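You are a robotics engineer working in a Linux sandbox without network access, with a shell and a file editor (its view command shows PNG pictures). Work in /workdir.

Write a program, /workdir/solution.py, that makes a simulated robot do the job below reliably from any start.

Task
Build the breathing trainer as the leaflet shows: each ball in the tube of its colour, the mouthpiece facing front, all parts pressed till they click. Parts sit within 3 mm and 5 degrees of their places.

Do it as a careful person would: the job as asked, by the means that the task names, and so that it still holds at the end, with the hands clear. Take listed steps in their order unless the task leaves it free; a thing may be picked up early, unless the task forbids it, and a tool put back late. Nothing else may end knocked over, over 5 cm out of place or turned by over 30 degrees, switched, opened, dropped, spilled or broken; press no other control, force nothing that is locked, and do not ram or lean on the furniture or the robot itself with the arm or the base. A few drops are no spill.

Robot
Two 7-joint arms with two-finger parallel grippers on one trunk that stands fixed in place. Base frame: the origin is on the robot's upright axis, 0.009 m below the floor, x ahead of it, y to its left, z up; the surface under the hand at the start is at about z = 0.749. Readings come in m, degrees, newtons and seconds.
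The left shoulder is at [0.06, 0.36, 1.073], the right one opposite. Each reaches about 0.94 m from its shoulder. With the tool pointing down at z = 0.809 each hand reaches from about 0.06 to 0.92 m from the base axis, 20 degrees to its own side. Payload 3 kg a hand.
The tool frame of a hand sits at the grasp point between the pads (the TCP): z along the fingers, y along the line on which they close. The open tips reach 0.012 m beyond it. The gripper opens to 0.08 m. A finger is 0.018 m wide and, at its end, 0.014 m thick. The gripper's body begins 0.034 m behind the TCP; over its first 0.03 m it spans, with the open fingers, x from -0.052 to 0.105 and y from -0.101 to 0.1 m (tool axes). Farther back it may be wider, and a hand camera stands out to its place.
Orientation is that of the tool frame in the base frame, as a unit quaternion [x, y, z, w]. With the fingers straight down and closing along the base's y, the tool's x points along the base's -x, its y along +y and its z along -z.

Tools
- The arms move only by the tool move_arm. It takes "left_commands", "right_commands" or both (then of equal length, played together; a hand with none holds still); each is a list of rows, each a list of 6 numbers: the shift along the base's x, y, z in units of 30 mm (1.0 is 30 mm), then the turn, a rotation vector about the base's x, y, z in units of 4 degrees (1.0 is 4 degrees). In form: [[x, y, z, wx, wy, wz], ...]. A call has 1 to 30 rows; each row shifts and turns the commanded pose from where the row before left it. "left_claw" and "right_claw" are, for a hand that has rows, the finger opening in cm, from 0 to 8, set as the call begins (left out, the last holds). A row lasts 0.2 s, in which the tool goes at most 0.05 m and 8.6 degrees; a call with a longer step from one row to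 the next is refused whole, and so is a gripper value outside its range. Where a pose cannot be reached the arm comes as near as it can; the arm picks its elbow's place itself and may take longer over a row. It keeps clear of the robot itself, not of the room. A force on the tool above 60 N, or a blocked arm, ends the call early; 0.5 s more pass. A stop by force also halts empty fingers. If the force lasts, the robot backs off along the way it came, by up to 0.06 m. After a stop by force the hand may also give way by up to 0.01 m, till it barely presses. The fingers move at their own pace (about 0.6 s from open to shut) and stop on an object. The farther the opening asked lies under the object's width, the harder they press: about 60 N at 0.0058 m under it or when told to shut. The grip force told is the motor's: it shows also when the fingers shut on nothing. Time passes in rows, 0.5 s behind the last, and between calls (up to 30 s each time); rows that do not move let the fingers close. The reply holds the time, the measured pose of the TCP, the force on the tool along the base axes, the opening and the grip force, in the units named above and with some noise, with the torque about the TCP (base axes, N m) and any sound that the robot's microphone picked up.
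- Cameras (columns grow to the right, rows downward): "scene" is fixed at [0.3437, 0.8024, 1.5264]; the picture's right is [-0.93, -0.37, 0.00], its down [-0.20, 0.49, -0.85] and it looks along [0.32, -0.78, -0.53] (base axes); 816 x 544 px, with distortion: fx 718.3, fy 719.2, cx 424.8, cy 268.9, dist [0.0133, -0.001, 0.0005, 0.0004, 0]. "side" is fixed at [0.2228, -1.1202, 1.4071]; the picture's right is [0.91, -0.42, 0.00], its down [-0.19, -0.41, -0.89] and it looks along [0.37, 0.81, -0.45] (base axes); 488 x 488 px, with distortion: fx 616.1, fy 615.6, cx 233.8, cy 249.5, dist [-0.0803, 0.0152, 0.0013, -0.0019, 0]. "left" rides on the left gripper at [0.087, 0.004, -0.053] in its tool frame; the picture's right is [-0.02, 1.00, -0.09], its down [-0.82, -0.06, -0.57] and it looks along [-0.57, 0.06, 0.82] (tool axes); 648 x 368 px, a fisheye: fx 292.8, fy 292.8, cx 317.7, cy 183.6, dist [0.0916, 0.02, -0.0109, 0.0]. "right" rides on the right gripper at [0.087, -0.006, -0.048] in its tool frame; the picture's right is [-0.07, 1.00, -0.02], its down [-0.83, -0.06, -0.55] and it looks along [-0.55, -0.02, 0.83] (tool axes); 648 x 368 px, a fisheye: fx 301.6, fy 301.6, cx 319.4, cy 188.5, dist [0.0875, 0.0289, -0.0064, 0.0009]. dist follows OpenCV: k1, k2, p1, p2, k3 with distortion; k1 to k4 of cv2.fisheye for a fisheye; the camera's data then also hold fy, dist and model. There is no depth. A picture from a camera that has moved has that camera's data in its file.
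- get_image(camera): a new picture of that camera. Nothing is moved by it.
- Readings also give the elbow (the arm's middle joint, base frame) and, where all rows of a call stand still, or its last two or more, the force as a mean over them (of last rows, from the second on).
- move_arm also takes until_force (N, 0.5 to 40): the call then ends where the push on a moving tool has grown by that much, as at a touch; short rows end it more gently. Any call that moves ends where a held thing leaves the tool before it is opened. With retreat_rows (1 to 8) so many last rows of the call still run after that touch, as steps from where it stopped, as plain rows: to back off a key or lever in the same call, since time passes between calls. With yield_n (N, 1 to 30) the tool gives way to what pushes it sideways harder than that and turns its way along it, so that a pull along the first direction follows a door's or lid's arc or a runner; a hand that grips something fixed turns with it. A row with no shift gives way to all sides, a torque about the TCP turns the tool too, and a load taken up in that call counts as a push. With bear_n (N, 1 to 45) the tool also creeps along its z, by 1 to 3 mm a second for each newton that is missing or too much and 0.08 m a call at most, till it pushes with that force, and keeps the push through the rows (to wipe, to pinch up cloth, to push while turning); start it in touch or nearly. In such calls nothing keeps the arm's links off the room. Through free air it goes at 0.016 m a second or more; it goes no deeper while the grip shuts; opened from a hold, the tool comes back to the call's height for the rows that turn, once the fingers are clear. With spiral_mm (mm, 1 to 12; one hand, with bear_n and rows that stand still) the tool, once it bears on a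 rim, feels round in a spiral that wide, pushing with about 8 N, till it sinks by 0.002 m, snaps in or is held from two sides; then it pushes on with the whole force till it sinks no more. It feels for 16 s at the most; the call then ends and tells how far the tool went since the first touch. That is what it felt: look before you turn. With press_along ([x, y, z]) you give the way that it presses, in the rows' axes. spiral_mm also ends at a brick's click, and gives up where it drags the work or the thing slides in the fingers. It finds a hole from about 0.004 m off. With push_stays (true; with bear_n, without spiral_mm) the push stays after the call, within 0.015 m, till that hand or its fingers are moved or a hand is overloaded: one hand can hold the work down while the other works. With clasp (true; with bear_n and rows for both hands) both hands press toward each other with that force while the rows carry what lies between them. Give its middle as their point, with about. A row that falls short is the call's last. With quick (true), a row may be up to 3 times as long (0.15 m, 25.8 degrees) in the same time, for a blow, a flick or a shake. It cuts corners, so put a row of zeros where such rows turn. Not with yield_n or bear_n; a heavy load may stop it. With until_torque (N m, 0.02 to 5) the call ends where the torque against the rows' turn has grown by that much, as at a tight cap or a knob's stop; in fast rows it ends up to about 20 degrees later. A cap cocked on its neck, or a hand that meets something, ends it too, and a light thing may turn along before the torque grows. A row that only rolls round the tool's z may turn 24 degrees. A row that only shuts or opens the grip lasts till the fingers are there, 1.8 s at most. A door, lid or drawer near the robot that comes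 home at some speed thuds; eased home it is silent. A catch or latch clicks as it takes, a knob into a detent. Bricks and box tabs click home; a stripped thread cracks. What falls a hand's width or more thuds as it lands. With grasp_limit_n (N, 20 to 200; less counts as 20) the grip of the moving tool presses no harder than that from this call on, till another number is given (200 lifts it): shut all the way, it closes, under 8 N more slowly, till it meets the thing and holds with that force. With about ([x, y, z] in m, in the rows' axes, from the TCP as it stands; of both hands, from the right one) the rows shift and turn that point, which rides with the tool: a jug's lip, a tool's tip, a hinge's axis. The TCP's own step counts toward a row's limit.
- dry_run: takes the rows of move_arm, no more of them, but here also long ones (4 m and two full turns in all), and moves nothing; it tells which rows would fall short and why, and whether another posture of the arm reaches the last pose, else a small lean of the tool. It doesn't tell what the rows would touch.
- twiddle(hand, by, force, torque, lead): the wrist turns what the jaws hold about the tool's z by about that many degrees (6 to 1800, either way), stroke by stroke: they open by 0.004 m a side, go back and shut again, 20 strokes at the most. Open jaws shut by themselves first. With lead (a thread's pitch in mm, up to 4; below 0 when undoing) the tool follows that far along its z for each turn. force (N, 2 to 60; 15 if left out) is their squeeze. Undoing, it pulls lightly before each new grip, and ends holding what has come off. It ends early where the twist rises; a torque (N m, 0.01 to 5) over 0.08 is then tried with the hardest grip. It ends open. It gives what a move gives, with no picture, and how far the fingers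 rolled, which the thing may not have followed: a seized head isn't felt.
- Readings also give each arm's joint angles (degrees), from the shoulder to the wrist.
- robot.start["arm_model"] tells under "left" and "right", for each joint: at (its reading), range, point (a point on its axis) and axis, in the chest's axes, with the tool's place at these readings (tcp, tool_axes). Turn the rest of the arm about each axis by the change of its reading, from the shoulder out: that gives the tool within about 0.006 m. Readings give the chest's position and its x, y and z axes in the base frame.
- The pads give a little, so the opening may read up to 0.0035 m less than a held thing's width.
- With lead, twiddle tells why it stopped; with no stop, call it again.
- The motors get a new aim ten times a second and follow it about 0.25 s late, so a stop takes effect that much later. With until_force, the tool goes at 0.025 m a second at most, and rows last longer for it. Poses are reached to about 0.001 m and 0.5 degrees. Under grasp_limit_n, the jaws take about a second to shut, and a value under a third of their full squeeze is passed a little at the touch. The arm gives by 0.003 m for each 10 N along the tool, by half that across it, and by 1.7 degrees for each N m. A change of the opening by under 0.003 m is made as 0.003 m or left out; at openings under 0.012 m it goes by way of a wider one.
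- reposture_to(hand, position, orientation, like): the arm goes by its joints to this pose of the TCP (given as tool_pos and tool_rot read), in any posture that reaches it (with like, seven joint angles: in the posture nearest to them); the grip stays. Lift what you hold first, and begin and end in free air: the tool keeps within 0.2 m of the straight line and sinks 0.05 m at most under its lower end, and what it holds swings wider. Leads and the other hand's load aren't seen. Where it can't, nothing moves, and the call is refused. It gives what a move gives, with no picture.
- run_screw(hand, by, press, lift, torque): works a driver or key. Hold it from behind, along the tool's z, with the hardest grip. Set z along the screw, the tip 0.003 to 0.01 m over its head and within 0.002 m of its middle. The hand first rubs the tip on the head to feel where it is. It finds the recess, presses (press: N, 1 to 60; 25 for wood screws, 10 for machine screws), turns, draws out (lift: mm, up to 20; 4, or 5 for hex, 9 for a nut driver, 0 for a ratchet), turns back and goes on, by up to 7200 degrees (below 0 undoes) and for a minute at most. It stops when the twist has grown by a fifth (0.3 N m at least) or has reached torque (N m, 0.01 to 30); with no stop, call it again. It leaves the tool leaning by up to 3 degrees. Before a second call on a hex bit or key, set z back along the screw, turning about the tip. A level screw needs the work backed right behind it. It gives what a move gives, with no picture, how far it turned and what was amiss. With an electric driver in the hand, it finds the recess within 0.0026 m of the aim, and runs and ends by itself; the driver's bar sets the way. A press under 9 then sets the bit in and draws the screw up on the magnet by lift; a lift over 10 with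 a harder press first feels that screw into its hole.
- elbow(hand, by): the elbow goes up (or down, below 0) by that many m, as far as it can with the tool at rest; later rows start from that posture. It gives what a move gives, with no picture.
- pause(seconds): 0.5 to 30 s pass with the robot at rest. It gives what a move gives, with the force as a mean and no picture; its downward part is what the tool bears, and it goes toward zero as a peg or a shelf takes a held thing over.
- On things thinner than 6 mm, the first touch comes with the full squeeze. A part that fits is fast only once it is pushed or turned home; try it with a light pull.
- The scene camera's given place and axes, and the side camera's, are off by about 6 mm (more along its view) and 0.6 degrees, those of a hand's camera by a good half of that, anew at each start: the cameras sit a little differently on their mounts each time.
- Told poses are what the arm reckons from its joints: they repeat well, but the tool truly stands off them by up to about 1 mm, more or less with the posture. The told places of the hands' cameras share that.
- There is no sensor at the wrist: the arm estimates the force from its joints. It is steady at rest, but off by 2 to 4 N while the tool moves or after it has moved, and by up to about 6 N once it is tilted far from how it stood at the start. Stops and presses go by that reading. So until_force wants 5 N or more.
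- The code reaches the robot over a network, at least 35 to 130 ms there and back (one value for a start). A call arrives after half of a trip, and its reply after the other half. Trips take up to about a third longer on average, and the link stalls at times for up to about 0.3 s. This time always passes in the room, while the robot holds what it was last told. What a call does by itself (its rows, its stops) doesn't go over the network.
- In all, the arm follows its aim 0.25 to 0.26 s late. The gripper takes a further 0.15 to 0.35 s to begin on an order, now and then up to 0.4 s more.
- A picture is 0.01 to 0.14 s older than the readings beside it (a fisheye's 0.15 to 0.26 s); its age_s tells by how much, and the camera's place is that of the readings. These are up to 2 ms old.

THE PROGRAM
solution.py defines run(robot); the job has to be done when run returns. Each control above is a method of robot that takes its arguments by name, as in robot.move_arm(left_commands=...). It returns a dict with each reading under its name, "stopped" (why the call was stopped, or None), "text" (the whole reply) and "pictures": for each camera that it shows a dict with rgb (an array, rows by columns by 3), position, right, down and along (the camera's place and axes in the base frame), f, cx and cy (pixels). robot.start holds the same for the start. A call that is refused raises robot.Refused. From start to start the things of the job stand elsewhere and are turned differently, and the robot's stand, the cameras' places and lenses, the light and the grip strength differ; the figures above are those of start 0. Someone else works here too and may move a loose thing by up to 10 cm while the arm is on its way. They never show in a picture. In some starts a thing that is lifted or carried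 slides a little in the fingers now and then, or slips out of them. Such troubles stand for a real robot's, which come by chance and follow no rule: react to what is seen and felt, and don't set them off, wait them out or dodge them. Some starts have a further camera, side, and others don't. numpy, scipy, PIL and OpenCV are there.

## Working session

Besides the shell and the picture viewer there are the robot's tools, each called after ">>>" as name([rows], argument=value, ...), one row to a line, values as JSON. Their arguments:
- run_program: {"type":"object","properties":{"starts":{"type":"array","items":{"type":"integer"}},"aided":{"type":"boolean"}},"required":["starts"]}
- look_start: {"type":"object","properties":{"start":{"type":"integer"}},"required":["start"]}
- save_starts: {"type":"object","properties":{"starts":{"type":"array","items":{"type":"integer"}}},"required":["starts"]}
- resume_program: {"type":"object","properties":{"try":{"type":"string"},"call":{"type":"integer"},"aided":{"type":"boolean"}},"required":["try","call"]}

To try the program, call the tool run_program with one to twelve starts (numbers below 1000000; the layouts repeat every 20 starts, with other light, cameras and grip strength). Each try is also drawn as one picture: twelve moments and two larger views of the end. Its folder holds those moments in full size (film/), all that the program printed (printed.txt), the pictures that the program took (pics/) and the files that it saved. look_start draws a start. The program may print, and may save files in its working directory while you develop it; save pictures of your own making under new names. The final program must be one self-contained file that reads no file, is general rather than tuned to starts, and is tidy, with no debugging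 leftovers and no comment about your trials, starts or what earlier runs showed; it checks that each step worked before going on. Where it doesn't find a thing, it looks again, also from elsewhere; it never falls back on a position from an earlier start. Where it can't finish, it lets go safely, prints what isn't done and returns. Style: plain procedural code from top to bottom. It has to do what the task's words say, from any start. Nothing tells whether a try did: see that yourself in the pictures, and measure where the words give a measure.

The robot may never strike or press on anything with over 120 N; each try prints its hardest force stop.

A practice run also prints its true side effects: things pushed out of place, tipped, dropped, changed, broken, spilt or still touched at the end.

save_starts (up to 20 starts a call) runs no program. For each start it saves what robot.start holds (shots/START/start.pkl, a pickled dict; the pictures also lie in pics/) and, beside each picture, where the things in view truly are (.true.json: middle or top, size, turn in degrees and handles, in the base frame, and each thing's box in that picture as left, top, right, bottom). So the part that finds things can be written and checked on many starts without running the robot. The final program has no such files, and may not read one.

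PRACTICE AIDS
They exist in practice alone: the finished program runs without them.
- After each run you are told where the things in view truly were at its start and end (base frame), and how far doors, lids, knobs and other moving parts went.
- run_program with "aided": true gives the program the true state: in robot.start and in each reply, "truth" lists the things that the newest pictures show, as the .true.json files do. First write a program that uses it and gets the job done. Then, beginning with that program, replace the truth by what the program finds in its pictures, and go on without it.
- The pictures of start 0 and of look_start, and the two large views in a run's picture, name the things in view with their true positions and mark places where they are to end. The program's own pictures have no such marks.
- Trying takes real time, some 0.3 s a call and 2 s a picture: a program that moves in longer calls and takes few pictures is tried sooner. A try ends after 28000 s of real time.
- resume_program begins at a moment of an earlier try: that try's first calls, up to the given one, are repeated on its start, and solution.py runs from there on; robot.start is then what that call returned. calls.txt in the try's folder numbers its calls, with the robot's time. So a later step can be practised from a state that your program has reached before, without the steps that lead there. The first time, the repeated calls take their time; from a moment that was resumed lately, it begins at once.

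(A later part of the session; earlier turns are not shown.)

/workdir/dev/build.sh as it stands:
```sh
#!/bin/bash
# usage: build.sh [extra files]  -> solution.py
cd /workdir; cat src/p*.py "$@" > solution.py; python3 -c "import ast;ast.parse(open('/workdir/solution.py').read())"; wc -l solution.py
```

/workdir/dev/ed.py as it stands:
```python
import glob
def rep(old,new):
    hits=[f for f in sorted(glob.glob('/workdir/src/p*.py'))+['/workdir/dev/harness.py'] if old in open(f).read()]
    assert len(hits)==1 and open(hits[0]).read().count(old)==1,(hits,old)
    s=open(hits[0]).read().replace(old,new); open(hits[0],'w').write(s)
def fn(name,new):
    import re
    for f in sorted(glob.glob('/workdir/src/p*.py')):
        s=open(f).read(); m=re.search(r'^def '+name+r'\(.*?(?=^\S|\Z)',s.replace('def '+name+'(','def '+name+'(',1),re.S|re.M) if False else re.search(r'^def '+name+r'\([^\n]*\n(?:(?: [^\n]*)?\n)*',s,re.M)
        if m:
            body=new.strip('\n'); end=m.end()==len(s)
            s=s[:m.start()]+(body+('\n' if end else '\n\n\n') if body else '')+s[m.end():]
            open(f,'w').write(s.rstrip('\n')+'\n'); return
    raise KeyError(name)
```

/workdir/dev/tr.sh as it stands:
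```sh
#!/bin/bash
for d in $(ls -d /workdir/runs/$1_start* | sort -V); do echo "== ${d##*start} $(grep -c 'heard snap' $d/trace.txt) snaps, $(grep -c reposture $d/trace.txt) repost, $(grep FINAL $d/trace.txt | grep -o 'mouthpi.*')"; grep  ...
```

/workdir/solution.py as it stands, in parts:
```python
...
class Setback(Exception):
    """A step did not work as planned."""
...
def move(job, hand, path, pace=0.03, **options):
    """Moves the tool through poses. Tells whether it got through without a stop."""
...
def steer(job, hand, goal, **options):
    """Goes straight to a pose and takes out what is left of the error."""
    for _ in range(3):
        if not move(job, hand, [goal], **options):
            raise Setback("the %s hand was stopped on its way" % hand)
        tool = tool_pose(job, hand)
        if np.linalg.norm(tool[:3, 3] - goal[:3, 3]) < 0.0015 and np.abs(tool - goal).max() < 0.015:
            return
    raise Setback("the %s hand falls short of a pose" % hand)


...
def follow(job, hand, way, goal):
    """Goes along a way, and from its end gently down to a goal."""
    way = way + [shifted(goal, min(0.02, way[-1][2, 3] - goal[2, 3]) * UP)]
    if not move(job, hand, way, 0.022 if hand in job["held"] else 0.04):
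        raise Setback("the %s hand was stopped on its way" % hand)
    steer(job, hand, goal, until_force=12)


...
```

>>> run_program(starts=[65,66,111,112,115,116,117,118], aided=true)

```text
start 65: the program ran to its end; ended at 1521 s after 953 calls; force stops 0; side effects: none; picture: runs/050_start65/film.png
truly, at the start (base frame, m): trainer base middle [0.765, 0.047, 0.794], turned -86.0 degrees; red ball middle [0.794, -0.173, 0.756], turned -3.0 degrees; yellow ball middle [0.806, -0.215, 0.756], turned -153.0 degrees; green ball middle [0.782, -0.13, 0.756], turned 98.0 degrees; red banded tube middle [0.644, -0.126, 0.751], turned -73.0 degrees; yellow banded tube middle [0.769, 0.193, 0.751], turned 33.0 degrees; green banded tube middle [0.586, 0.051, 0.751], turned 116.0 degrees; trainer top middle [0.579, 0.238, 0.746], turned 30.0 degrees; breath filter middle [0.871, 0.059, 0.761], turned 51.0 degrees; mouthpiece middle [0.657, -0.24, 0.762], turned 5.0 degrees; white dust cap middle [0.515, 0.322, 0.745], turned -116.0 degrees; burn gel box middle [0.709, -0.43, 0.752], turned -100.0 degrees; blue eye cup middle [0.523, 0.439, 0.757], turned -43.0 degrees; ball holder middle [0.794, -0.173, 0.743], turned -74.0 degrees; grooved post middle [0.726, 0.448, 0.826], turned -93.0 degrees; blue dust cap middle [0.627, 0.457, 0.745], turned -79.0 degrees
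truly, at the end (base frame, m): trainer base middle [0.66, -0.049, 0.794], turned -91.0 degrees; red ball middle [0.674, -0.008, 0.757], turned -61.0 degrees; yellow ball middle [0.673, -0.05, 0.757], turned 131.0 degrees; green ball middle [0.672, -0.093, 0.757], turned 107.0 degrees; red banded tube middle [0.675, -0.007, 0.799], turned 80.0 degrees; yellow banded tube middle [0.674, -0.05, 0.799], turned -2.0 degrees; green banded tube middle [0.673, -0.092, 0.799], turned 98.0 degrees; trainer top middle [0.684, -0.05, 0.852], turned -91.0 degrees; breath filter middle [0.624, -0.049, 0.784], turned 70.0 degrees; mouthpiece middle [0.616, -0.049, 0.82], turned -90.0 degrees; grooved post middle [0.73, 0.519, 0.826], turned -93.0 degrees; top sign middle [0.494, 0.659, 0.761], turned -33.0 degrees; white eye cup middle [0.575, 0.512, 0.757], turned -91.0 degrees; grooved post middle [0.726, 0.448, 0.826], turned -93.0 degrees; blue eye cup middle [0.523, 0.439, 0.757], turned -43.0 degrees; blue dust cap middle [0.627, 0.457, 0.745], turned -79.0 degrees
truly, parts that move: brown carton front bottom flap turns from 90 (shut) to 0 (open) degrees: 0 at the start, 0 to 0 on the way, 0 at the end; brown carton left bottom flap turns from 90 (shut) to 0 (open) degrees: 0 at the start, 0 to 0 on the way, 0 at the end; brown carton back bottom flap turns from 90 (shut) to 0 (open) degrees: 0 at the start, 0 to 0 on the way, 0 at the end; brown carton left wall turns from 90 (shut) to 0 (open) degrees: 2 at the start, 2 to 2 on the way, 2 at the end
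The breathing trainer is built.

start 66: the program ran to its end; ended at 1945 s after 1182 calls; force stops 0; side effects: none; picture: runs/050_start66/film.png
truly, at the start (base frame, m): trainer base middle [0.806, -0.146, 0.804], turned 12.0 degrees; red ball middle [0.723, -0.327, 0.768], turned 93.0 degrees; yellow ball middle [0.75, -0.305, 0.768], turned -7.0 degrees; green ball middle [0.732, -0.377, 0.765], turned -83.0 degrees; red banded tube middle [0.687, 0.063, 0.76], turned -29.0 degrees; yellow banded tube middle [0.659, -0.094, 0.799], turned -77.0 degrees; green banded tube middle [0.829, -0.026, 0.799], turned -85.0 degrees; trainer top middle [0.588, -0.168, 0.755], turned 18.0 degrees; breath filter middle [0.66, 0.009, 0.77], turned -109.0 degrees; mouthpiece middle [0.592, -0.326, 0.759], turned -84.0 degrees; white dust cap middle [0.571, 0.252, 0.753], turned -97.0 degrees; blue eye cup middle [0.558, 0.343, 0.764], turned -126.0 degrees; blue dust cap middle [0.632, 0.316, 0.753], turned -135.0 degrees; grooved post middle [0.778, 0.262, 0.83], turned -133.0 degrees; grooved post middle [0.824, 0.312, 0.83], turned -133.0 degrees; picture plate middle [0.833, 0.257, 0.783], turned -133.0 degrees
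truly, at the end (base frame, m): 
Setback: the right hand was stopped on its way.
Setback: the right hand was stopped on its way.
Setback: the fingers did not get the mouthpiece.
Setback: the right hand was stopped on its way.
The breathing trainer is built.

start 111: the program ran to its end; ended at 1358 s after 897 calls; force stops 0; side effects: none; picture: runs/050_start111/film.png
truly, at the start (base frame, m): trainer base middle [0.763, -0.127, 0.798], turned -42.0 degrees; red ball middle [0.755, -0.393, 0.76], turned -126.0 degrees; yellow ball middle [0.614, -0.295, 0.751], turned 112.0 degrees; green ball middle [0.757, -0.348, 0.76], turned -116.0 degrees; red banded tube middle [0.852, 0.194, 0.793], turned -90.0 degrees; yellow banded tube middle [0.817, 0.081, 0.755], turned -19.0 degrees; green banded tube middle [0.634, 0.046, 0.755], turned 111.0 degrees; trainer top middle [0.606, -0.147, 0.749], turned 138.0 degrees; breath filter middle [0.586, -0.294, 0.764], turned 147.0 degrees; mouthpiece middle [0.655, -0.25, 0.766], turned -146.0 degrees; white dust cap middle [0.563, 0.276, 0.748], turned -89.0 degrees; ball holder middle [0.757, -0.348, 0.746], turned -92.0 degrees; burn gel box middle [0.614, -0.553, 0.757], turned -79.0 degrees; blue dust cap middle [0.716, 0.289, 0.748], turned -63.0 degrees; grooved post middle [0.783, 0.375, 0.83], turned -55.0 degrees; grooved post middle [0.824, 0.317, 0.83], turned -55.0 degrees
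truly, at the end (base frame, m): trainer base middle [0.687, 0.027, 0.798], turned -90.0 degrees; red ball middle [0.702, 0.069, 0.761], turned -85.0 degrees; yellow ball middle [0.702, 0.027, 0.761], turned -84.0 degrees; green ball middle [0.702, -0.017, 0.761], turned -67.0 degrees; red banded tube middle [0.702, 0.07, 0.803], turned 140.0 degrees; yellow banded tube middle [0.701, 0.027, 0.803], turned 0.0 degrees; green banded tube middle [0.701, -0.016, 0.803], turned -140.0 degrees; trainer top middle [0.711, 0.027, 0.856], turned -90.0 degrees; breath filter middle [0.652, 0.027, 0.788], turned 124.0 degrees; mouthpiece middle [0.643, 0.027, 0.824], turned -89.0 degrees; top sign middle [0.614, 0.588, 0.763], turned -85.0 degrees; burn gel box middle [0.614, -0.553, 0.757], turned -79.0 degrees; eye pad box middle [0.621, 0.723, 0.771], turned -95.0 degrees; brown carton left bottom flap middle [0.62, -0.754, 0.749], turned to 0.0 degrees (shut 90.0, open 0.0); eye pad box middle [0.594, 0.803, 0.771], turned -79.0 degrees; blue eye cup middle [0.624, 0.409, 0.759], turned -69.0 degrees
truly, parts that move: brown carton left bottom flap turns from 90 (shut) to 0 (open) degrees: 0 at the start, 0 to 0 on the way, 0 at the end; brown carton front bottom flap turns from 90 (shut) to 0 (open) degrees: 0 at the start, 0 to 0 on the way, 0 at the end; brown carton left wall turns from 90 (shut) to 0 (open) degrees: 2 at the start, 2 to 2 on the way, 2 at the end
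The breathing trainer is built.

start 112: the program ran to its end; ended at 1284 s after 832 calls; force stops 0; side effects: none; picture: runs/050_start112/film.png
truly, at the start (base frame, m): trainer base middle [0.854, 0.12, 0.795], turned 8.0 degrees; red ball middle [0.783, -0.326, 0.764], turned 22.0 degrees; yellow ball middle [0.818, -0.226, 0.761], turned -102.0 degrees; green ball middle [0.808, -0.272, 0.761], turned -102.0 degrees; red banded tube middle [0.721, 0.149, 0.755], turned 71.0 degrees; yellow banded tube middle [0.821, -0.106, 0.79], turned -65.0 degrees; green banded tube middle [0.695, -0.144, 0.755], turned -155.0 degrees; trainer top middle [0.603, 0.132, 0.75], turned 50.0 degrees; breath filter middle [0.692, -0.238, 0.764], turned 38.0 degrees; mouthpiece middle [0.631, -0.339, 0.765], turned -71.0 degrees; white dust cap middle [0.583, 0.25, 0.749], turned -80.0 degrees; blue eye cup middle [0.571, 0.344, 0.761], turned -78.0 degrees; blue dust cap middle [0.681, 0.273, 0.749], turned -128.0 degrees; grooved post middle [0.759, 0.35, 0.829], turned -111.0 degrees; white eye cup middle [0.651, 0.383, 0.761], turned -56.0 degrees; grooved post middle [0.784, 0.415, 0.829], turned -111.0 degrees
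truly, at the end (base frame, m): trainer base middle [0.672, -0.016, 0.795], turned -73.0 degrees; red ball middle [0.673, 0.026, 0.761], turned 119.0 degrees; yellow ball middle [0.684, -0.012, 0.761], turned -174.0 degrees; green ball middle [0.696, -0.051, 0.761], turned -114.0 degrees; red banded tube middle [0.672, 0.026, 0.8], turned 87.0 degrees; yellow banded tube middle [0.684, -0.012, 0.8], turned 82.0 degrees; green banded tube middle [0.696, -0.051, 0.8], turned -63.0 degrees; trainer top middle [0.693, -0.01, 0.849], turned -73.0 degrees; breath filter middle [0.64, -0.026, 0.786], turned 96.0 degrees; mouthpiece middle [0.632, -0.028, 0.819], turned -74.0 degrees; top sign middle [0.593, 0.549, 0.766], turned -60.0 degrees; burn gel box middle [0.588, -0.577, 0.759], turned -69.0 degrees; eye pad box middle [0.637, 0.708, 0.772], turned -97.0 degrees; eye pad box middle [0.613, 0.788, 0.772], turned -81.0 degrees; cold pack box middle [0.753, -0.545, 0.759], turned -133.0 degrees; brown carton left bottom flap middle [0.698, -0.739, 0.75], turned to 0.0 degrees (shut 90.0, open 0.0)
truly, parts that move: brown carton left bottom flap turns from 90 (shut) to 0 (open) degrees: 0 at the start, 0 to 0 on the way, 0 at the end; brown carton front bottom flap turns from 90 (shut) to 0 (open) degrees: 0 at the start, 0 to 0 on the way, 0 at the end
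Setback: the mouthpiece can't be brought to its seat as it is held.
The breathing trainer is built.

start 115: the program ran to its end; ended at 1252 s after 811 calls; force stops 0; side effects: none; picture: runs/050_start115/film.png
truly, at the start (base frame, m): trainer base middle [0.831, -0.033, 0.795], turned 99.0 degrees; red ball middle [0.78, -0.195, 0.757], turned 110.0 degrees; yellow ball middle [0.747, -0.144, 0.76], turned 46.0 degrees; green ball middle [0.801, -0.236, 0.757], turned 137.0 degrees; red banded tube middle [0.811, 0.15, 0.751], turned 74.0 degrees; yellow banded tube middle [0.602, 0.1, 0.751], turned 80.0 degrees; green banded tube middle [0.737, 0.124, 0.79], turned -118.0 degrees; trainer top middle [0.7, 0.231, 0.745], turned 99.0 degrees; breath filter middle [0.651, -0.149, 0.761], turned -166.0 degrees; mouthpiece middle [0.648, -0.291, 0.763], turned -50.0 degrees; white dust cap middle [0.567, 0.308, 0.744], turned -69.0 degrees; burn gel box middle [0.642, -0.47, 0.751], turned -112.0 degrees; ball holder middle [0.78, -0.195, 0.742], turned -63.0 degrees; blue dust cap middle [0.61, 0.391, 0.744], turned -87.0 degrees; grooved post middle [0.788, 0.358, 0.829], turned -51.0 degrees; grooved post middle [0.741, 0.415, 0.829], turned -51.0 degrees
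truly, at the end (base frame, m): trainer base middle [0.686, -0.014, 0.795], turned -91.0 degrees; red ball middle [0.701, 0.03, 0.757], turned 60.0 degrees; yellow ball middle [0.701, -0.015, 0.757], turned -4.0 degrees; green ball middle [0.7, -0.06, 0.757], turned 97.0 degrees; red banded tube middle [0.701, 0.03, 0.801], turned -80.0 degrees; yellow banded tube middle [0.701, -0.014, 0.801], turned -10.0 degrees; green banded tube middle [0.7, -0.059, 0.801], turned -138.0 degrees; trainer top middle [0.711, -0.014, 0.856], turned -90.0 degrees; breath filter middle [0.649, -0.014, 0.786], turned 93.0 degrees; mouthpiece middle [0.641, -0.014, 0.823], turned -90.0 degrees; top sign middle [0.575, 0.712, 0.761], turned -55.0 degrees; blue eye cup middle [0.577, 0.467, 0.755], turned -65.0 degrees; white eye cup middle [0.657, 0.496, 0.755], turned -126.0 degrees; burn gel box middle [0.642, -0.47, 0.751], turned -112.0 degrees; eye pad box middle [0.57, 0.784, 0.767], turned -91.0 degrees; grooved post middle [0.741, 0.415, 0.829], turned -51.0 degrees
truly, parts that move: brown carton left bottom flap turns from 90 (shut) to 0 (open) degrees: 0 at the start, 0 to 0 on the way, 0 at the end; brown carton front bottom flap turns from 90 (shut) to 0 (open) degrees: 0 at the start, 0 to 0 on the way, 0 at the end; brown carton left wall turns from 90 (shut) to 0 (open) degrees: 2 at the start, 2 to 2 on the way, 2 at the end
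The breathing trainer is built.

start 116: the program ran to its end; ended at 1767 s after 1144 calls; force stops 0; side effects: none; picture: runs/050_start116/film.png
truly, at the start (base frame, m): trainer base middle [0.654, -0.092, 0.804], turned 170.0 degrees; red ball middle [0.852, -0.266, 0.754], turned -4.0 degrees; yellow ball middle [0.746, -0.188, 0.754], turned 91.0 degrees; green ball middle [0.708, -0.305, 0.764], turned -100.0 degrees; red banded tube middle [0.615, 0.103, 0.798], turned -65.0 degrees; yellow banded tube middle [0.812, 0.021, 0.758], turned -96.0 degrees; green banded tube middle [0.755, 0.21, 0.798], turned -77.0 degrees; trainer top middle [0.919, 0.171, 0.752], turned -103.0 degrees; breath filter middle [0.557, -0.257, 0.768], turned -111.0 degrees; mouthpiece middle [0.648, -0.28, 0.756], turned 5.0 degrees; white dust cap middle [0.667, 0.301, 0.75], turned -67.0 degrees; burn gel box middle [0.546, -0.48, 0.758], turned -100.0 degrees; ball holder middle [0.708, -0.305, 0.749], turned -103.0 degrees; blue dust cap middle [0.784, 0.293, 0.75], turned -96.0 degrees; blue eye cup middle [0.731, 0.375, 0.761], turned -97.0 degrees; cold pack box middle [0.625, -0.582, 0.761], turned -119.0 degrees
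truly, at the end (base frame, m): trainer base middle [0.688, -0.032, 0.804], turned -90.0 degrees; red ball middle [0.702, 0.013, 0.764], turned -24.0 degrees; yellow ball middle [0.702, -0.033, 0.764], turned 50.0 degrees; green ball middle [0.702, -0.077, 0.764], turned -100.0 degrees; red banded tube middle [0.703, 0.013, 0.809], turned 35.0 degrees; yellow banded tube middle [0.702, -0.032, 0.809], turned 180.0 degrees; green banded tube middle [0.702, -0.078, 0.809], turned 114.0 degrees; trainer top middle [0.713, -0.032, 0.865], turned -90.0 degrees; breath filter middle [0.65, -0.032, 0.794], turned 20.0 degrees; mouthpiece middle [0.641, -0.032, 0.831], turned -90.0 degrees; cold pack box middle [0.625, -0.582, 0.761], turned -119.0 degrees; burn gel box middle [0.546, -0.48, 0.758], turned -100.0 degrees; brown carton left wall middle [0.522, -0.718, 0.751], turned to 2.0 degrees (shut 90.0, open 0.0); brown carton left top flap middle [0.607, -0.721, 0.751], turned to 0.0 degrees (shut 90.0, open 0.0); foil blanket box middle [0.732, -0.621, 0.769], turned -108.0 degrees; brown carton left bottom flap middle [0.438, -0.716, 0.751], turned to 0.0 degrees (shut 90.0, open 0.0)
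truly, parts that move: brown carton left wall turns from 90 (shut) to 0 (open) degrees: 2 at the start, 2 to 2 on the way, 2 at the end; brown carton left top flap turns from 90 (shut) to 0 (open) degrees: 0 at the start, 0 to 0 on the way, 0 at the end; brown carton left bottom flap turns from 90 (shut) to 0 (open) degrees: 0 at the start, 0 to 0 on the way, 0 at the end; brown carton front top flap turns from 90 (shut) to 0 (open) degrees: 0 at the start, 0 to 0 on the way, 0 at the end
Setback: the left hand was stopped on its way.
The breathing trainer is built.

start 117: the program ran to its end; ended at 1243 s after 813 calls; force stops 0; side effects: none; picture: runs/050_start117/film.png
truly, at the start (base frame, m): trainer base middle [0.713, -0.136, 0.792], turned -112.0 degrees; red ball middle [0.764, -0.377, 0.753], turned 13.0 degrees; yellow ball middle [0.694, -0.314, 0.753], turned -132.0 degrees; green ball middle [0.703, -0.339, 0.756], turned -9.0 degrees; red banded tube middle [0.805, 0.026, 0.787], turned -136.0 degrees; yellow banded tube middle [0.764, 0.099, 0.787], turned -108.0 degrees; green banded tube middle [0.709, 0.016, 0.748], turned -37.0 degrees; trainer top middle [0.509, -0.386, 0.742], turned -80.0 degrees; breath filter middle [0.617, -0.4, 0.758], turned -173.0 degrees; mouthpiece middle [0.57, 0.037, 0.759], turned -121.0 degrees; white dust cap middle [0.589, 0.261, 0.742], turned -64.0 degrees; blue dust cap middle [0.663, 0.247, 0.742], turned -46.0 degrees; grooved post middle [0.786, 0.296, 0.825], turned -63.0 degrees; grooved post middle [0.819, 0.23, 0.825], turned -63.0 degrees; blue eye cup middle [0.688, 0.349, 0.755], turned -72.0 degrees; white eye cup middle [0.658, 0.423, 0.755], turned -138.0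 degrees
truly, at the end (base frame, m): trainer base middle [0.653, -0.105, 0.792], turned -92.0 degrees; red ball middle [0.669, -0.061, 0.754], turned -99.0 degrees; yellow ball middle [0.667, -0.106, 0.754], turned 177.0 degrees; green ball middle [0.665, -0.15, 0.754], turned 13.0 degrees; red banded tube middle [0.669, -0.061, 0.797], turned 153.0 degrees; yellow banded tube middle [0.668, -0.105, 0.797], turned 91.0 degrees; green banded tube middle [0.666, -0.149, 0.797], turned -82.0 degrees; trainer top middle [0.678, -0.106, 0.853], turned -92.0 degrees; breath filter middle [0.616, -0.103, 0.782], turned -44.0 degrees; mouthpiece middle [0.608, -0.103, 0.819], turned -92.0 degrees; top sign middle [0.631, 0.61, 0.756], turned -111.0 degrees; burn gel box middle [0.534, -0.629, 0.748], turned -130.0 degrees; cold pack box middle [0.645, -0.615, 0.75], turned -100.0 degrees; eye pad box middle [0.695, 0.697, 0.763], turned -102.0 degrees; white eye cup middle [0.658, 0.423, 0.755], turned -138.0 degrees; eye pad box middle [0.679, 0.779, 0.763], turned -86.0 degrees
truly, parts that move: brown carton left bottom flap turns from 90 (shut) to 0 (open) degrees: 0 at the start, 0 to 0 on the way, 0 at the end; brown carton left wall turns from 90 (shut) to 0 (open) degrees: 2 at the start, 2 to 2 on the way, 2 at the end
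The breathing trainer is built.

start 118: the program ran to its end; ended at 1393 s after 881 calls; force stops 0; side effects: none; picture: runs/050_start118/film.png
truly, at the start (base frame, m): trainer base middle [0.628, 0.032, 0.786], turned 86.0 degrees; red ball middle [0.874, -0.332, 0.741], turned 4.0 degrees; yellow ball middle [0.777, -0.173, 0.751], turned 178.0 degrees; green ball middle [0.798, -0.199, 0.753], turned 99.0 degrees; red banded tube middle [0.706, 0.24, 0.781], turned -97.0 degrees; yellow banded tube middle [0.803, 0.016, 0.745], turned 2.0 degrees; green banded tube middle [0.742, 0.11, 0.781], turned -126.0 degrees; trainer top middle [0.796, 0.153, 0.739], turned 150.0 degrees; breath filter middle [0.658, -0.17, 0.754], turned 149.0 degrees; mouthpiece middle [0.713, -0.362, 0.743], turned -84.0 degrees; white dust cap middle [0.564, 0.371, 0.738], turned -67.0 degrees; blue dust cap middle [0.692, 0.326, 0.738], turned -64.0 degrees; blue eye cup middle [0.647, 0.418, 0.75], turned -78.0 degrees; ball holder middle [0.798, -0.209, 0.737], turned -59.0 degrees; grooved post middle [0.818, 0.343, 0.824], turned -88.0 degrees; burn gel box middle [0.644, -0.509, 0.745], turned -104.0 degrees
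truly, at the end (base frame, m): trainer base middle [0.688, -0.014, 0.786], turned -90.0 degrees; red ball middle [0.701, 0.028, 0.75], turned 64.0 degrees; yellow ball middle [0.701, -0.013, 0.75], turned 108.0 degrees; green ball middle [0.701, -0.055, 0.75], turned -61.0 degrees; red banded tube middle [0.701, 0.028, 0.791], turned -108.0 degrees; yellow banded tube middle [0.701, -0.014, 0.791], turned 170.0 degrees; green banded tube middle [0.701, -0.056, 0.791], turned -125.0 degrees; trainer top middle [0.711, -0.014, 0.843], turned -90.0 degrees; breath filter middle [0.653, -0.014, 0.777], turned 82.0 degrees; mouthpiece middle [0.645, -0.014, 0.812], turned -91.0 degrees; top sign middle [0.588, 0.595, 0.753], turned -98.0 degrees; white eye cup middle [0.649, 0.519, 0.75], turned -32.0 degrees; burn gel box middle [0.644, -0.509, 0.745], turned -104.0 degrees; eye pad box middle [0.6, 0.783, 0.759], turned -92.0 degrees; blue eye cup middle [0.647, 0.418, 0.75], turned -78.0 degrees; cold pack box middle [0.748, -0.525, 0.748], turned -89.0 degrees
truly, parts that move: brown carton left bottom flap turns from 90 (shut) to 0 (open) degrees: 0 at the start, 0 to 0 on the way, 0 at the end; brown carton front bottom flap turns from 90 (shut) to 0 (open) degrees: 0 at the start, 0 to 0 on the way, 0 at the end; brown carton left wall turns from 90 (shut) to 0 (open) degrees: 2 at the start, 2 to 2 on the way, 2 at the end
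The breathing trainer is built.
```

```bash
cd /workdir && dev/tr.sh 050; grep -B12 -A3 "can't be brought" runs/050_start112/trace.txt | cut -c1-170; echo; grep -A75 "fit_part mouthpiece" runs/050_start66/trace.txt | grep -v "stopped row.*force on" | cut -c1-160 | head -70
```

```text
== 65 6 snaps, 0 repost, mouthpi(-0.2 0.8 0.1) tilt 0/0 yaw -91/-90
 723 plan_route -> filter NONE 
 733 plan_route -> filter NONE 
 733 slide_trainer !! 18
== 66 6 snaps, 3 repost, mouthpi(-0.4 -0.8 -0.5) tilt 0/0 yaw -94/-95 age14
 288 stopped row 25 (right hand): the held thing left the tool; (729.6 30.3 933.8)
 850 plan_route -> mouthpiece NONE 
 861 stopped row 4 (right hand): the held thing left the tool; (573.5 -329.9 792.9)
 893 plan_route -> mouthpiece NONE 
 923 !! EXC in hand_over Setback('the fingers did not get the mouthpiece') ['hand_over', 'grip']
 968 plan_route -> mouthpiece NONE 
 983 stopped row 10 (right hand): the held thing left the tool; (684.0 -214.1 822.7)
1025 plan_route -> mouthpiece NONE 
== 111 6 snaps, 2 repost, mouthpi(-0.5 -0.0 -0.3) tilt 0/0 yaw -90/-89
 282 plan_route -> yellow tube NONE 
 282 plan_route -> yellow tube NONE 
 292 plan_route -> yellow tube NONE 
 529 plan_route -> yellow ball NONE 
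 539 plan_route -> yellow ball NONE 
== 112 6 snaps, 1 repost, mouthpi(0.5 -0.1 0.7) tilt 0/0 yaw -73/-74
 731 !! EXC in line_up Setback("the mouthpiece can't be brought to its seat as it is held") ['line_up']
== 115 6 snaps, 4 repost, mouthpi(-1.1 0.8 -0.3) tilt 0/1 yaw -91/-90
 432 dry left hand would fall short: row 8 (row 8: the arm is stretched; short by 0.023 m and 1.0 degrees; another posture of the arm reaches the last
== 116 6 snaps, 3 repost, mouthpi(-0.1 -0.0 0.5) tilt 0/0 yaw -90/-90
 424 stopped row 6 (left hand): the held thing left the tool; (661.3 118.3 867.8)
 755 plan_route -> top NONE 
 766 plan_route -> top NONE 
 986 plan_route -> mouthpiece NONE 
== 117 6 snaps, 1 repost, mouthpi(-0.8 -0.4 0.1) tilt 0/0 yaw -92/-92
== 118 6 snaps, 4 repost, mouthpi(-0.2 -0.0 0.3) tilt 0/0 yaw -90/-91
 427 dry left hand would fall short: row 6 (row 6: the arm is stretched; short by 0.021 m and 0.0 degrees; another posture of the arm reaches the last
 763 plan_route -> mouthpiece NONE 
 682    measure_hold -> filter 0.58 w18.9 f45 err(0.8 0.0 -0.4) tilt 1/0 v1 slid 0.59  
 682    check_base -> 0.76 n714 err(0.1 0.1 -0.0) tilt 0/0 yaw -73/-73 
 684   line_up -> right(637.7 -26.1 812.2) lean 30 yaw -168 
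 690    heard snap [0, 18]
 693   press -> limit 45 above lowest 3.1 f 3 
 696  insert -> True 
 707  seen_in_seat -> filter 0.69 off(0.1 -0.2 -0.2) 1 askew -0.0 err(0.5 -0.4 0.7) tilt 0/0 
 707 keep_off_edge -> 0.085 
 707 fit_part mouthpiece
 718  inspect -> mouthpiece 0.64 at (637.9 -337.0 741.9) tilt 0 err(-0.8 -0.7 0.4) tilt 0/0 yaw -71/-71 
 718  plan_route -> mouthpiece 3.9 right handover=False at(0.0 -0.0 18.4) (637.9 -337.0 760.2) lean 20 yaw 19 
 731   measure_hold -> mouthpiece 0.46 w26.2 f45 err(-0.7 -0.7 -0.3) tilt 0/0 yaw -71/-71 v1 slid 0.39  
 731    !! EXC in line_up Setback("the mouthpiece can't be brought to its seat as it is held") ['line_up']
 731 free_hands 
 733  put_down right
 738   measure_hold -> mouthpiece 0.42 w26.2 f45 err(-0.8 -0.8 -0.1) tilt 0/0 yaw -73/-73 v1 slid 0.36  

 834 fit_part mouthpiece
 839   !! reposture_to 
 850  inspect -> mouthpiece 0.69 at (570.0 -331.8 773.1) tilt 141 err(0.8 -0.6 -0.9) tilt 141/142 yaw -85/-84 age16 
 850  plan_route -> mouthpiece NONE 
 850  stand_up mouthpiece
 850   plan_route -> mouthpiece 5.0 right handover=True at(0.0 0.0 8.1) (574.8 -330.1 766.7) lean 21 yaw 18 [17s]
 861    stopped row 4 (right hand): the held thing left the tool; the commanded pose  (573.5 -329.9 792.9)
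 861    !! EXC in pick Setback('the right hand was stopped on its way') ['pick', 'steer']
 861 free_hands 
 878 inspect -> base 0.64 at (685.3 41.1 745.8) tilt 0 err(0.2 0.1 0.4) tilt 0/0 yaw -95/-95 age5 [8s]
 878 fit_part mouthpiece
 893  inspect -> mouthpiece 0.65 at (566.1 -343.1 771.2) tilt 132 err(0.5 0.3 0.6) tilt 132/133 yaw -76/-75 age20 
 893  plan_route -> mouthpiece NONE 
 893  stand_up mouthpiece
 893   plan_route -> mouthpiece 5.4 right handover=True at(-0.5 -0.5 7.5) (570.5 -338.9 766.7) lean 24 yaw 38 [12s]
 906    measure_hold -> mouthpiece 0.57 w28.5 f28 err(-10.1 -3.4 -3.4) tilt 170/133 yaw -83/-75 age33 v1 slid 0.54 ALARM 
 906   hand_over right
 917    measure_hold -> mouthpiece 0.32 w28.5 f28 err(-1.0 13.6 -6.5) tilt 79/47 yaw 12/18 v2 slid 0.34  
 923    !! EXC in hand_over Setback('the fingers did not get the mouthpiece') ['hand_over', 'grip']
 923 free_hands 
 929  put_down right
 934   measure_hold -> mouthpiece 0.42 w28.3 f28 err(-42.7 -94.1 -161.6) tilt 132/47 yaw -21/18 age17 v1 slid 0.43  
 953 inspect -> base 0.64 at (685.1 41.0 746.0) tilt 0 err(0.1 -0.0 0.5) tilt 0/0 yaw -95/-95 age5 [8s]
 953 fit_part mouthpiece
 968  inspect -> mouthpiece 0.65 at (658.5 -190.8 773.7) tilt 141 err(0.6 0.0 -0.3) tilt 141/142 yaw -37/-37 age20 
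 968  plan_route -> mouthpiece NONE 
 968  stand_up mouthpiece
 968   plan_route -> mouthpiece 5.0 right handover=True at(0.0 0.0 8.1) (662.4 -187.5 767.4) lean 21 yaw 41 [37s]
 981    measure_hold -> mouthpiece 0.80 w29.3 f28 err(-0.2 -0.5 24.5) tilt 141/142 yaw -37/-37 age33 v1 slid 0.80  
 981   hand_over right
 983    stopped row 10 (right hand): the held thing left the tool; the commanded pose (684.0 -214.1 822.7)
 983    !! EXC in hand_over Setback('the right hand was stopped on its way') ['hand_over', 'travel', 'follow']
 983 free_hands 
1000 inspect -> base 0.62 at (685.1 40.8 745.9) tilt 0 err(0.1 -0.1 0.4) tilt 0/0 yaw -95/-95 [8s]
1000 fit_part mouthpiece
1025  inspect -> mouthpiece 0.63 at (551.0 -205.4 773.8) tilt 141 err(0.0 -0.2 -0.2) tilt 141/142 yaw 2/2 
1025  plan_route -> mouthpiece NONE 
1025  stand_up mouthpiece
1025   plan_route -> mouthpiece 5.0 right handover=True at(-0.0 0.0 8.1) (552.0 -200.4 767.5) lean 21 yaw 80 [35s]
1038    measure_hold -> mouthpiece 0.75 w29.3 f28 err(-0.2 -0.5 24.3) tilt 141/142 yaw 2/2 age7 v1 slid 0.71  
1038   hand_over right
1051    measure_hold -> mouthpiece 0.55 w29.3 f28 err(115.9 14.6 135.5) tilt 40/142 yaw 18/2 age20 v2 slid 0.54  
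1061   put_down left
1067    measure_hold -> mouthpiece 0.55 w28.0 f29 err(119.5 9.7 43.4) tilt 0/142 yaw -95/2 age36 v1 slid 0.57  
1082  inspect -> mouthpiece 0.62 at (680.5 -173.1 745.8) tilt 0 err(118.5 9.8 13.0) tilt 0/142 yaw -96/2 age51 
1082  plan_route -> mouthpiece 4.4 left handover=False at(0.0 0.0 24.4) (680.5 -173.1 770.3) lean 20 yaw 174 
1095   measure_hold -> mouthpiece 0.49 w29.1 f28 err(118.6 9.4 37.7) tilt 1/142 yaw -96/2 age64 v1 slid 0.53  
1100    measure_hold -> mouthpiece 0.50 w29.1 f28 err(-0.3 -0.2 -0.3) tilt 0/0 yaw -95/-95 v1 slid 0.51  
1100    check_base -> 0.67 n670 err(-0.2 -1.1 -0.0) tilt 0/0 yaw -95/-95 
1102   line_up -> left(648.7 43.6 829.2) lean 20 yaw 175 
1110   press -> limit 20 above lowest -2.4 f 1 
1122   press -> limit 28 above lowest 8.0 f 1 
1125  insert -> False 
1136  seen_in_seat -> mouthpiece 0.73 off(0.2 -0.6 4.9) 3 askew -0.2 err(-0.8 0.2 -4.7) tilt 0/3 yaw -95/-95 age5 
1155    heard snap [28, 1]
1159   press -> limit 53 above lowest 9.3 f 2 
1161  press_home -> True 
1173  seen_in_seat -> mouthpiece 0.72 off(0.0 -0.5 -0.1) 0 askew -0.8 err(-0.3 0.1 0.3) tilt 0/0 yaw -95/-95 age5 
1173 free_hands 
1180  !! reposture_to 
1182 FINAL yellowt(0.5 -0.0 -0.2) tilt 0/0 age14 redtube(-0.5 -0.2 -0.2) tilt 0/0 age14 greentu(0.4 0.2 -0.2) tilt 0/0 age14 yellowb(0.5 -0.0 -0.1) age14 redbal
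1182 cpu 310
```

```bash
cd /workdir; grep -i -m3 "left the tool\|stopped" runs/049_start68/calls.txt | cut -c1-220; sed -n 300,302p runs/049_start68/calls.txt | cut -c1-200; sed -n 1,75p src/p4_arms.py; grep -h "held thing left" runs/050_start66/trace.txt | head -1
```

```text
300 464.6 s move_arm
301 465.4 s move_arm
302 466.1 s move_arm


# ---------------------------------------------------------------- arm kinematics

def read_arm(start, hand):
    arm = {key: np.array(value, float) for key, value in start["arm_model"][hand].items()}
    chest = frame(np.array(start["chest axes"]).T, start["chest position"])
    arm["point"] = apply(chest, arm["point"])
    arm["axis"] = unit(arm["axis"] @ chest[:3, :3].T)
    arm["tool"] = chest @ frame(arm["tool_axes"].T, arm["tcp"])
    arm["low"], arm["high"] = arm["range"][:, 0] + 4.0, arm["range"][:, 1] - 4.0
    arm["low"][3] = 32.0  # the elbow is stretched here
    return arm


def forward(arm, joints):
    """Tool poses, joint axes and joint points for rows of joint angles."""
    rotation, offset = np.tile(np.eye(3), (len(joints), 1, 1)), np.zeros((len(joints), 3))
    axes, points = [], []
    for axis, point, angle in zip(arm["axis"], arm["point"], np.radians(joints - arm["at"]).T):
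        axes.append(rotation @ axis)
        points.append(rotation @ point + offset)
        cross, angle = np.cross(np.eye(3), axis), angle[:, None, None]
        rotation = rotation @ (np.eye(3) + np.sin(angle) * cross + (1 - np.cos(angle)) * (cross @ cross))
        offset = points[-1] - rotation @ point
    moved = np.tile(np.eye(4), (len(joints), 1, 1))
    moved[:, :3, :3], moved[:, :3, 3] = rotation, offset
    return moved @ arm["tool"], np.stack(axes, 1), np.stack(points, 1)


def lean_of(tools):
    return angle_between(-UP, tools[..., :3, 2])


def yaw_of(tools):
    """The turn about the vertical that is left when a tool's lean is taken back."""
    lean = unit(np.cross(-UP, tools[..., :3, 2])) * lean_of(tools)[..., None]
    return heading(-(turn(lean, -1.0) @ tools[..., :3, :3])[..., 0])


def tool_rotation(yaw, pitch=0.0):
    """Fingers down and the camera looking toward yaw; pitch swings the fingers that way."""
    return turn(UP, yaw) @ turn(EY, -pitch) @ FINGERS_DOWN


def shoulder_to_wrist(arm, tools):
    return tools[..., :3, 3] - 0.207 * tools[..., :3, 2] - arm["point"][0]


def reach_to(job, points):
    """How far points are from the nearer shoulder, seen from above."""
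    return np.min([np.linalg.norm((points - arm["point"][0])[..., :2], axis=-1) for arm in job["arms"].values()], 0)


def inverse(job, hand, tools):
    """Elbow-up joint angles for tool poses, and each posture's strain (inf where out of reach)."""
    arm, tools = job["arms"][hand], np.reshape(tools, (-1, 4, 4))
    joints, strain = np.tile([0.0, 30, 0, 95, 0, 55, 0], (len(tools), 1)), np.full(len(tools), np.inf)
    near = np.linalg.norm(shoulder_to_wrist(arm, tools), axis=1) < 0.81
    if not near.any():
        return joints, strain
    goal, q = tools[near], joints[near]
    bearing = heading(shoulder_to_wrist(arm, goal))
    q[:, 0] = -SIDE[hand] * bearing
    q[:, 6] = wrap(SIDE[hand] * (yaw_of(goal) - bearing) + 45) - 45
    for k in range(36):
        q = np.clip(q, arm["low"], arm["high"])
        now, axes, points = forward(arm, q)
        twist = Rotation.from_matrix(goal[:, :3, :3] @ now[:, :3, :3].transpose(0, 2, 1)).as_rotvec()
        error = np.hstack([goal[:, :3, 3] - now[:, :3, 3], 0.3 * twist])
        columns = np.concatenate([np.cross(axes, now[:, None, :3, 3] - points), 0.3 * axes], 2)
        pull = (columns @ error[..., None])[..., 0]
        free = ~(((q <= arm["low"]) & (pull < 0)) | ((q >= arm["high"]) & (pull > 0)))
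        columns = columns * free[..., None]
        rows = columns.transpose(0, 2, 1)
 288   stopped row 25 (right hand): the held thing left the tool; the commanded pose (729.6 30.3 933.8)
```

```bash
cd /workdir; sed -n 84,151p src/p4_arms.py; grep -n "stopped on its way" src/*.py
```

```text
    return joints, strain


# ---------------------------------------------------------------- robot calls

def call(job, control, **arguments):
    """Uses a control, and keeps track of the readings, of clicks and of what the hands hold."""
    reply = getattr(job["robot"], control)(**arguments)
    job["reading"] = dict(job["reading"], **reply)
    job["clicked"] |= any(sound in str(reply.get("heard")) for sound in ("snap", "click"))
    for hand, hold in job["held"].items():
        job["poses"][hold["name"]] = tool_pose(job, hand) @ hold["pose"]
    return reply


def tool_pose(job, hand):
    reading = job["reading"]
    return frame(Rotation.from_quat(reading[hand + "_tool_rot"]).as_matrix(), reading[hand + "_tool_pos"])


def joint_angles(job, hand):
    return np.array(job["reading"][hand + "_joint angles"])


def opening(job, hand):
    return job["reading"][hand + "_grip_width"]


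def force_on(job, hand):
    """The force on a tool, less what was read just before it last felt its way down."""
    return job["reading"][hand + "_ft_force"] - job["idle"]


def rows_along(start, path, pace):
    rows = []
    for goal in path:
        way, twist = (goal - start)[:3, 3], twist_between(start, goal)
        count = int(max(np.linalg.norm(way) / pace, np.linalg.norm(twist) / 8.0)) + 1
        rows += [(np.append(way / 0.03, twist / 4.0) / count).tolist()] * count
        start = goal
    return rows


def move(job, hand, path, pace=0.03, **options):
    """Moves the tool through poses. Tells whether it got through without a stop."""
    rows = rows_along(tool_pose(job, hand), path, pace)
    for first in range(0, len(rows), 30):
        if call(job, "move_arm", **{hand + "_commands": rows[first:first + 30]}, **options)["stopped"]:
            return False
    return True


def in_reach(job, hand, path):
    """Asks the arm whether it can follow a path from its present posture."""
    path = [path[k] for k in np.unique(np.linspace(0, len(path) - 1, 30).round().astype(int))]
    rows = [np.append((b - a)[:3, 3] / 0.03, twist_between(a, b) / 4.0).tolist()
            for a, b in zip([tool_pose(job, hand)] + path, path)]
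    return "fall short" not in call(job, "dry_run", **{hand + "_commands": rows})["text"]


def set_fingers(job, hand, width, **options):
    centimetres = float(np.clip(100 * width, 0.0, 8.0))
    call(job, "move_arm", **{hand + "_commands": [[0.0] * 6], hand + "_claw": centimetres}, **options)


def take_picture(job, camera):
    call(job, "pause", seconds=0.8)  # a picture is older than the readings beside it
    return make_view(job, camera, call(job, "get_image", camera=camera)["pictures"][camera])
src/p5_room.py:199:            raise Setback("the %s hand was stopped on its way" % hand)
src/p5_room.py:215:        raise Setback("the %s hand was stopped on its way" % hand)
```

```bash
cd /workdir && cat > /tmp/e.py <<'EOF'
exec(open('/workdir/dev/ed.py').read())
rep('''def in_reach(job, hand, path):''','''def move_through(job, hand, path, **options):
    """Moves the tool through poses; a stop is a setback."""
    if not move(job, hand, path, **options):
        raise Setback(job["reading"]["stopped"].split(";")[0])


def in_reach(job, hand, path):''')
rep('''        if not move(job, hand, [goal], **options):
            raise Setback("the %s hand was stopped on its way" % hand)
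''','''        move_through(job, hand, [goal], **options)
''')
rep('''    if not move(job, hand, way, 0.022 if hand in job["held"] else 0.04):
        raise Setback("the %s hand was stopped on its way" % hand)
''','''    move_through(job, hand, way, pace=0.022 if hand in job["held"] else 0.04)
''')
EOF
python3 /tmp/e.py; python3 dev/lint.py; dev/build.sh; cp solution.py dev/final_051.py; cp -r src dev/src_051; grep -c HARNESS solution.py
```

```text
unused: []
long lines []
2306 solution.py
0
```

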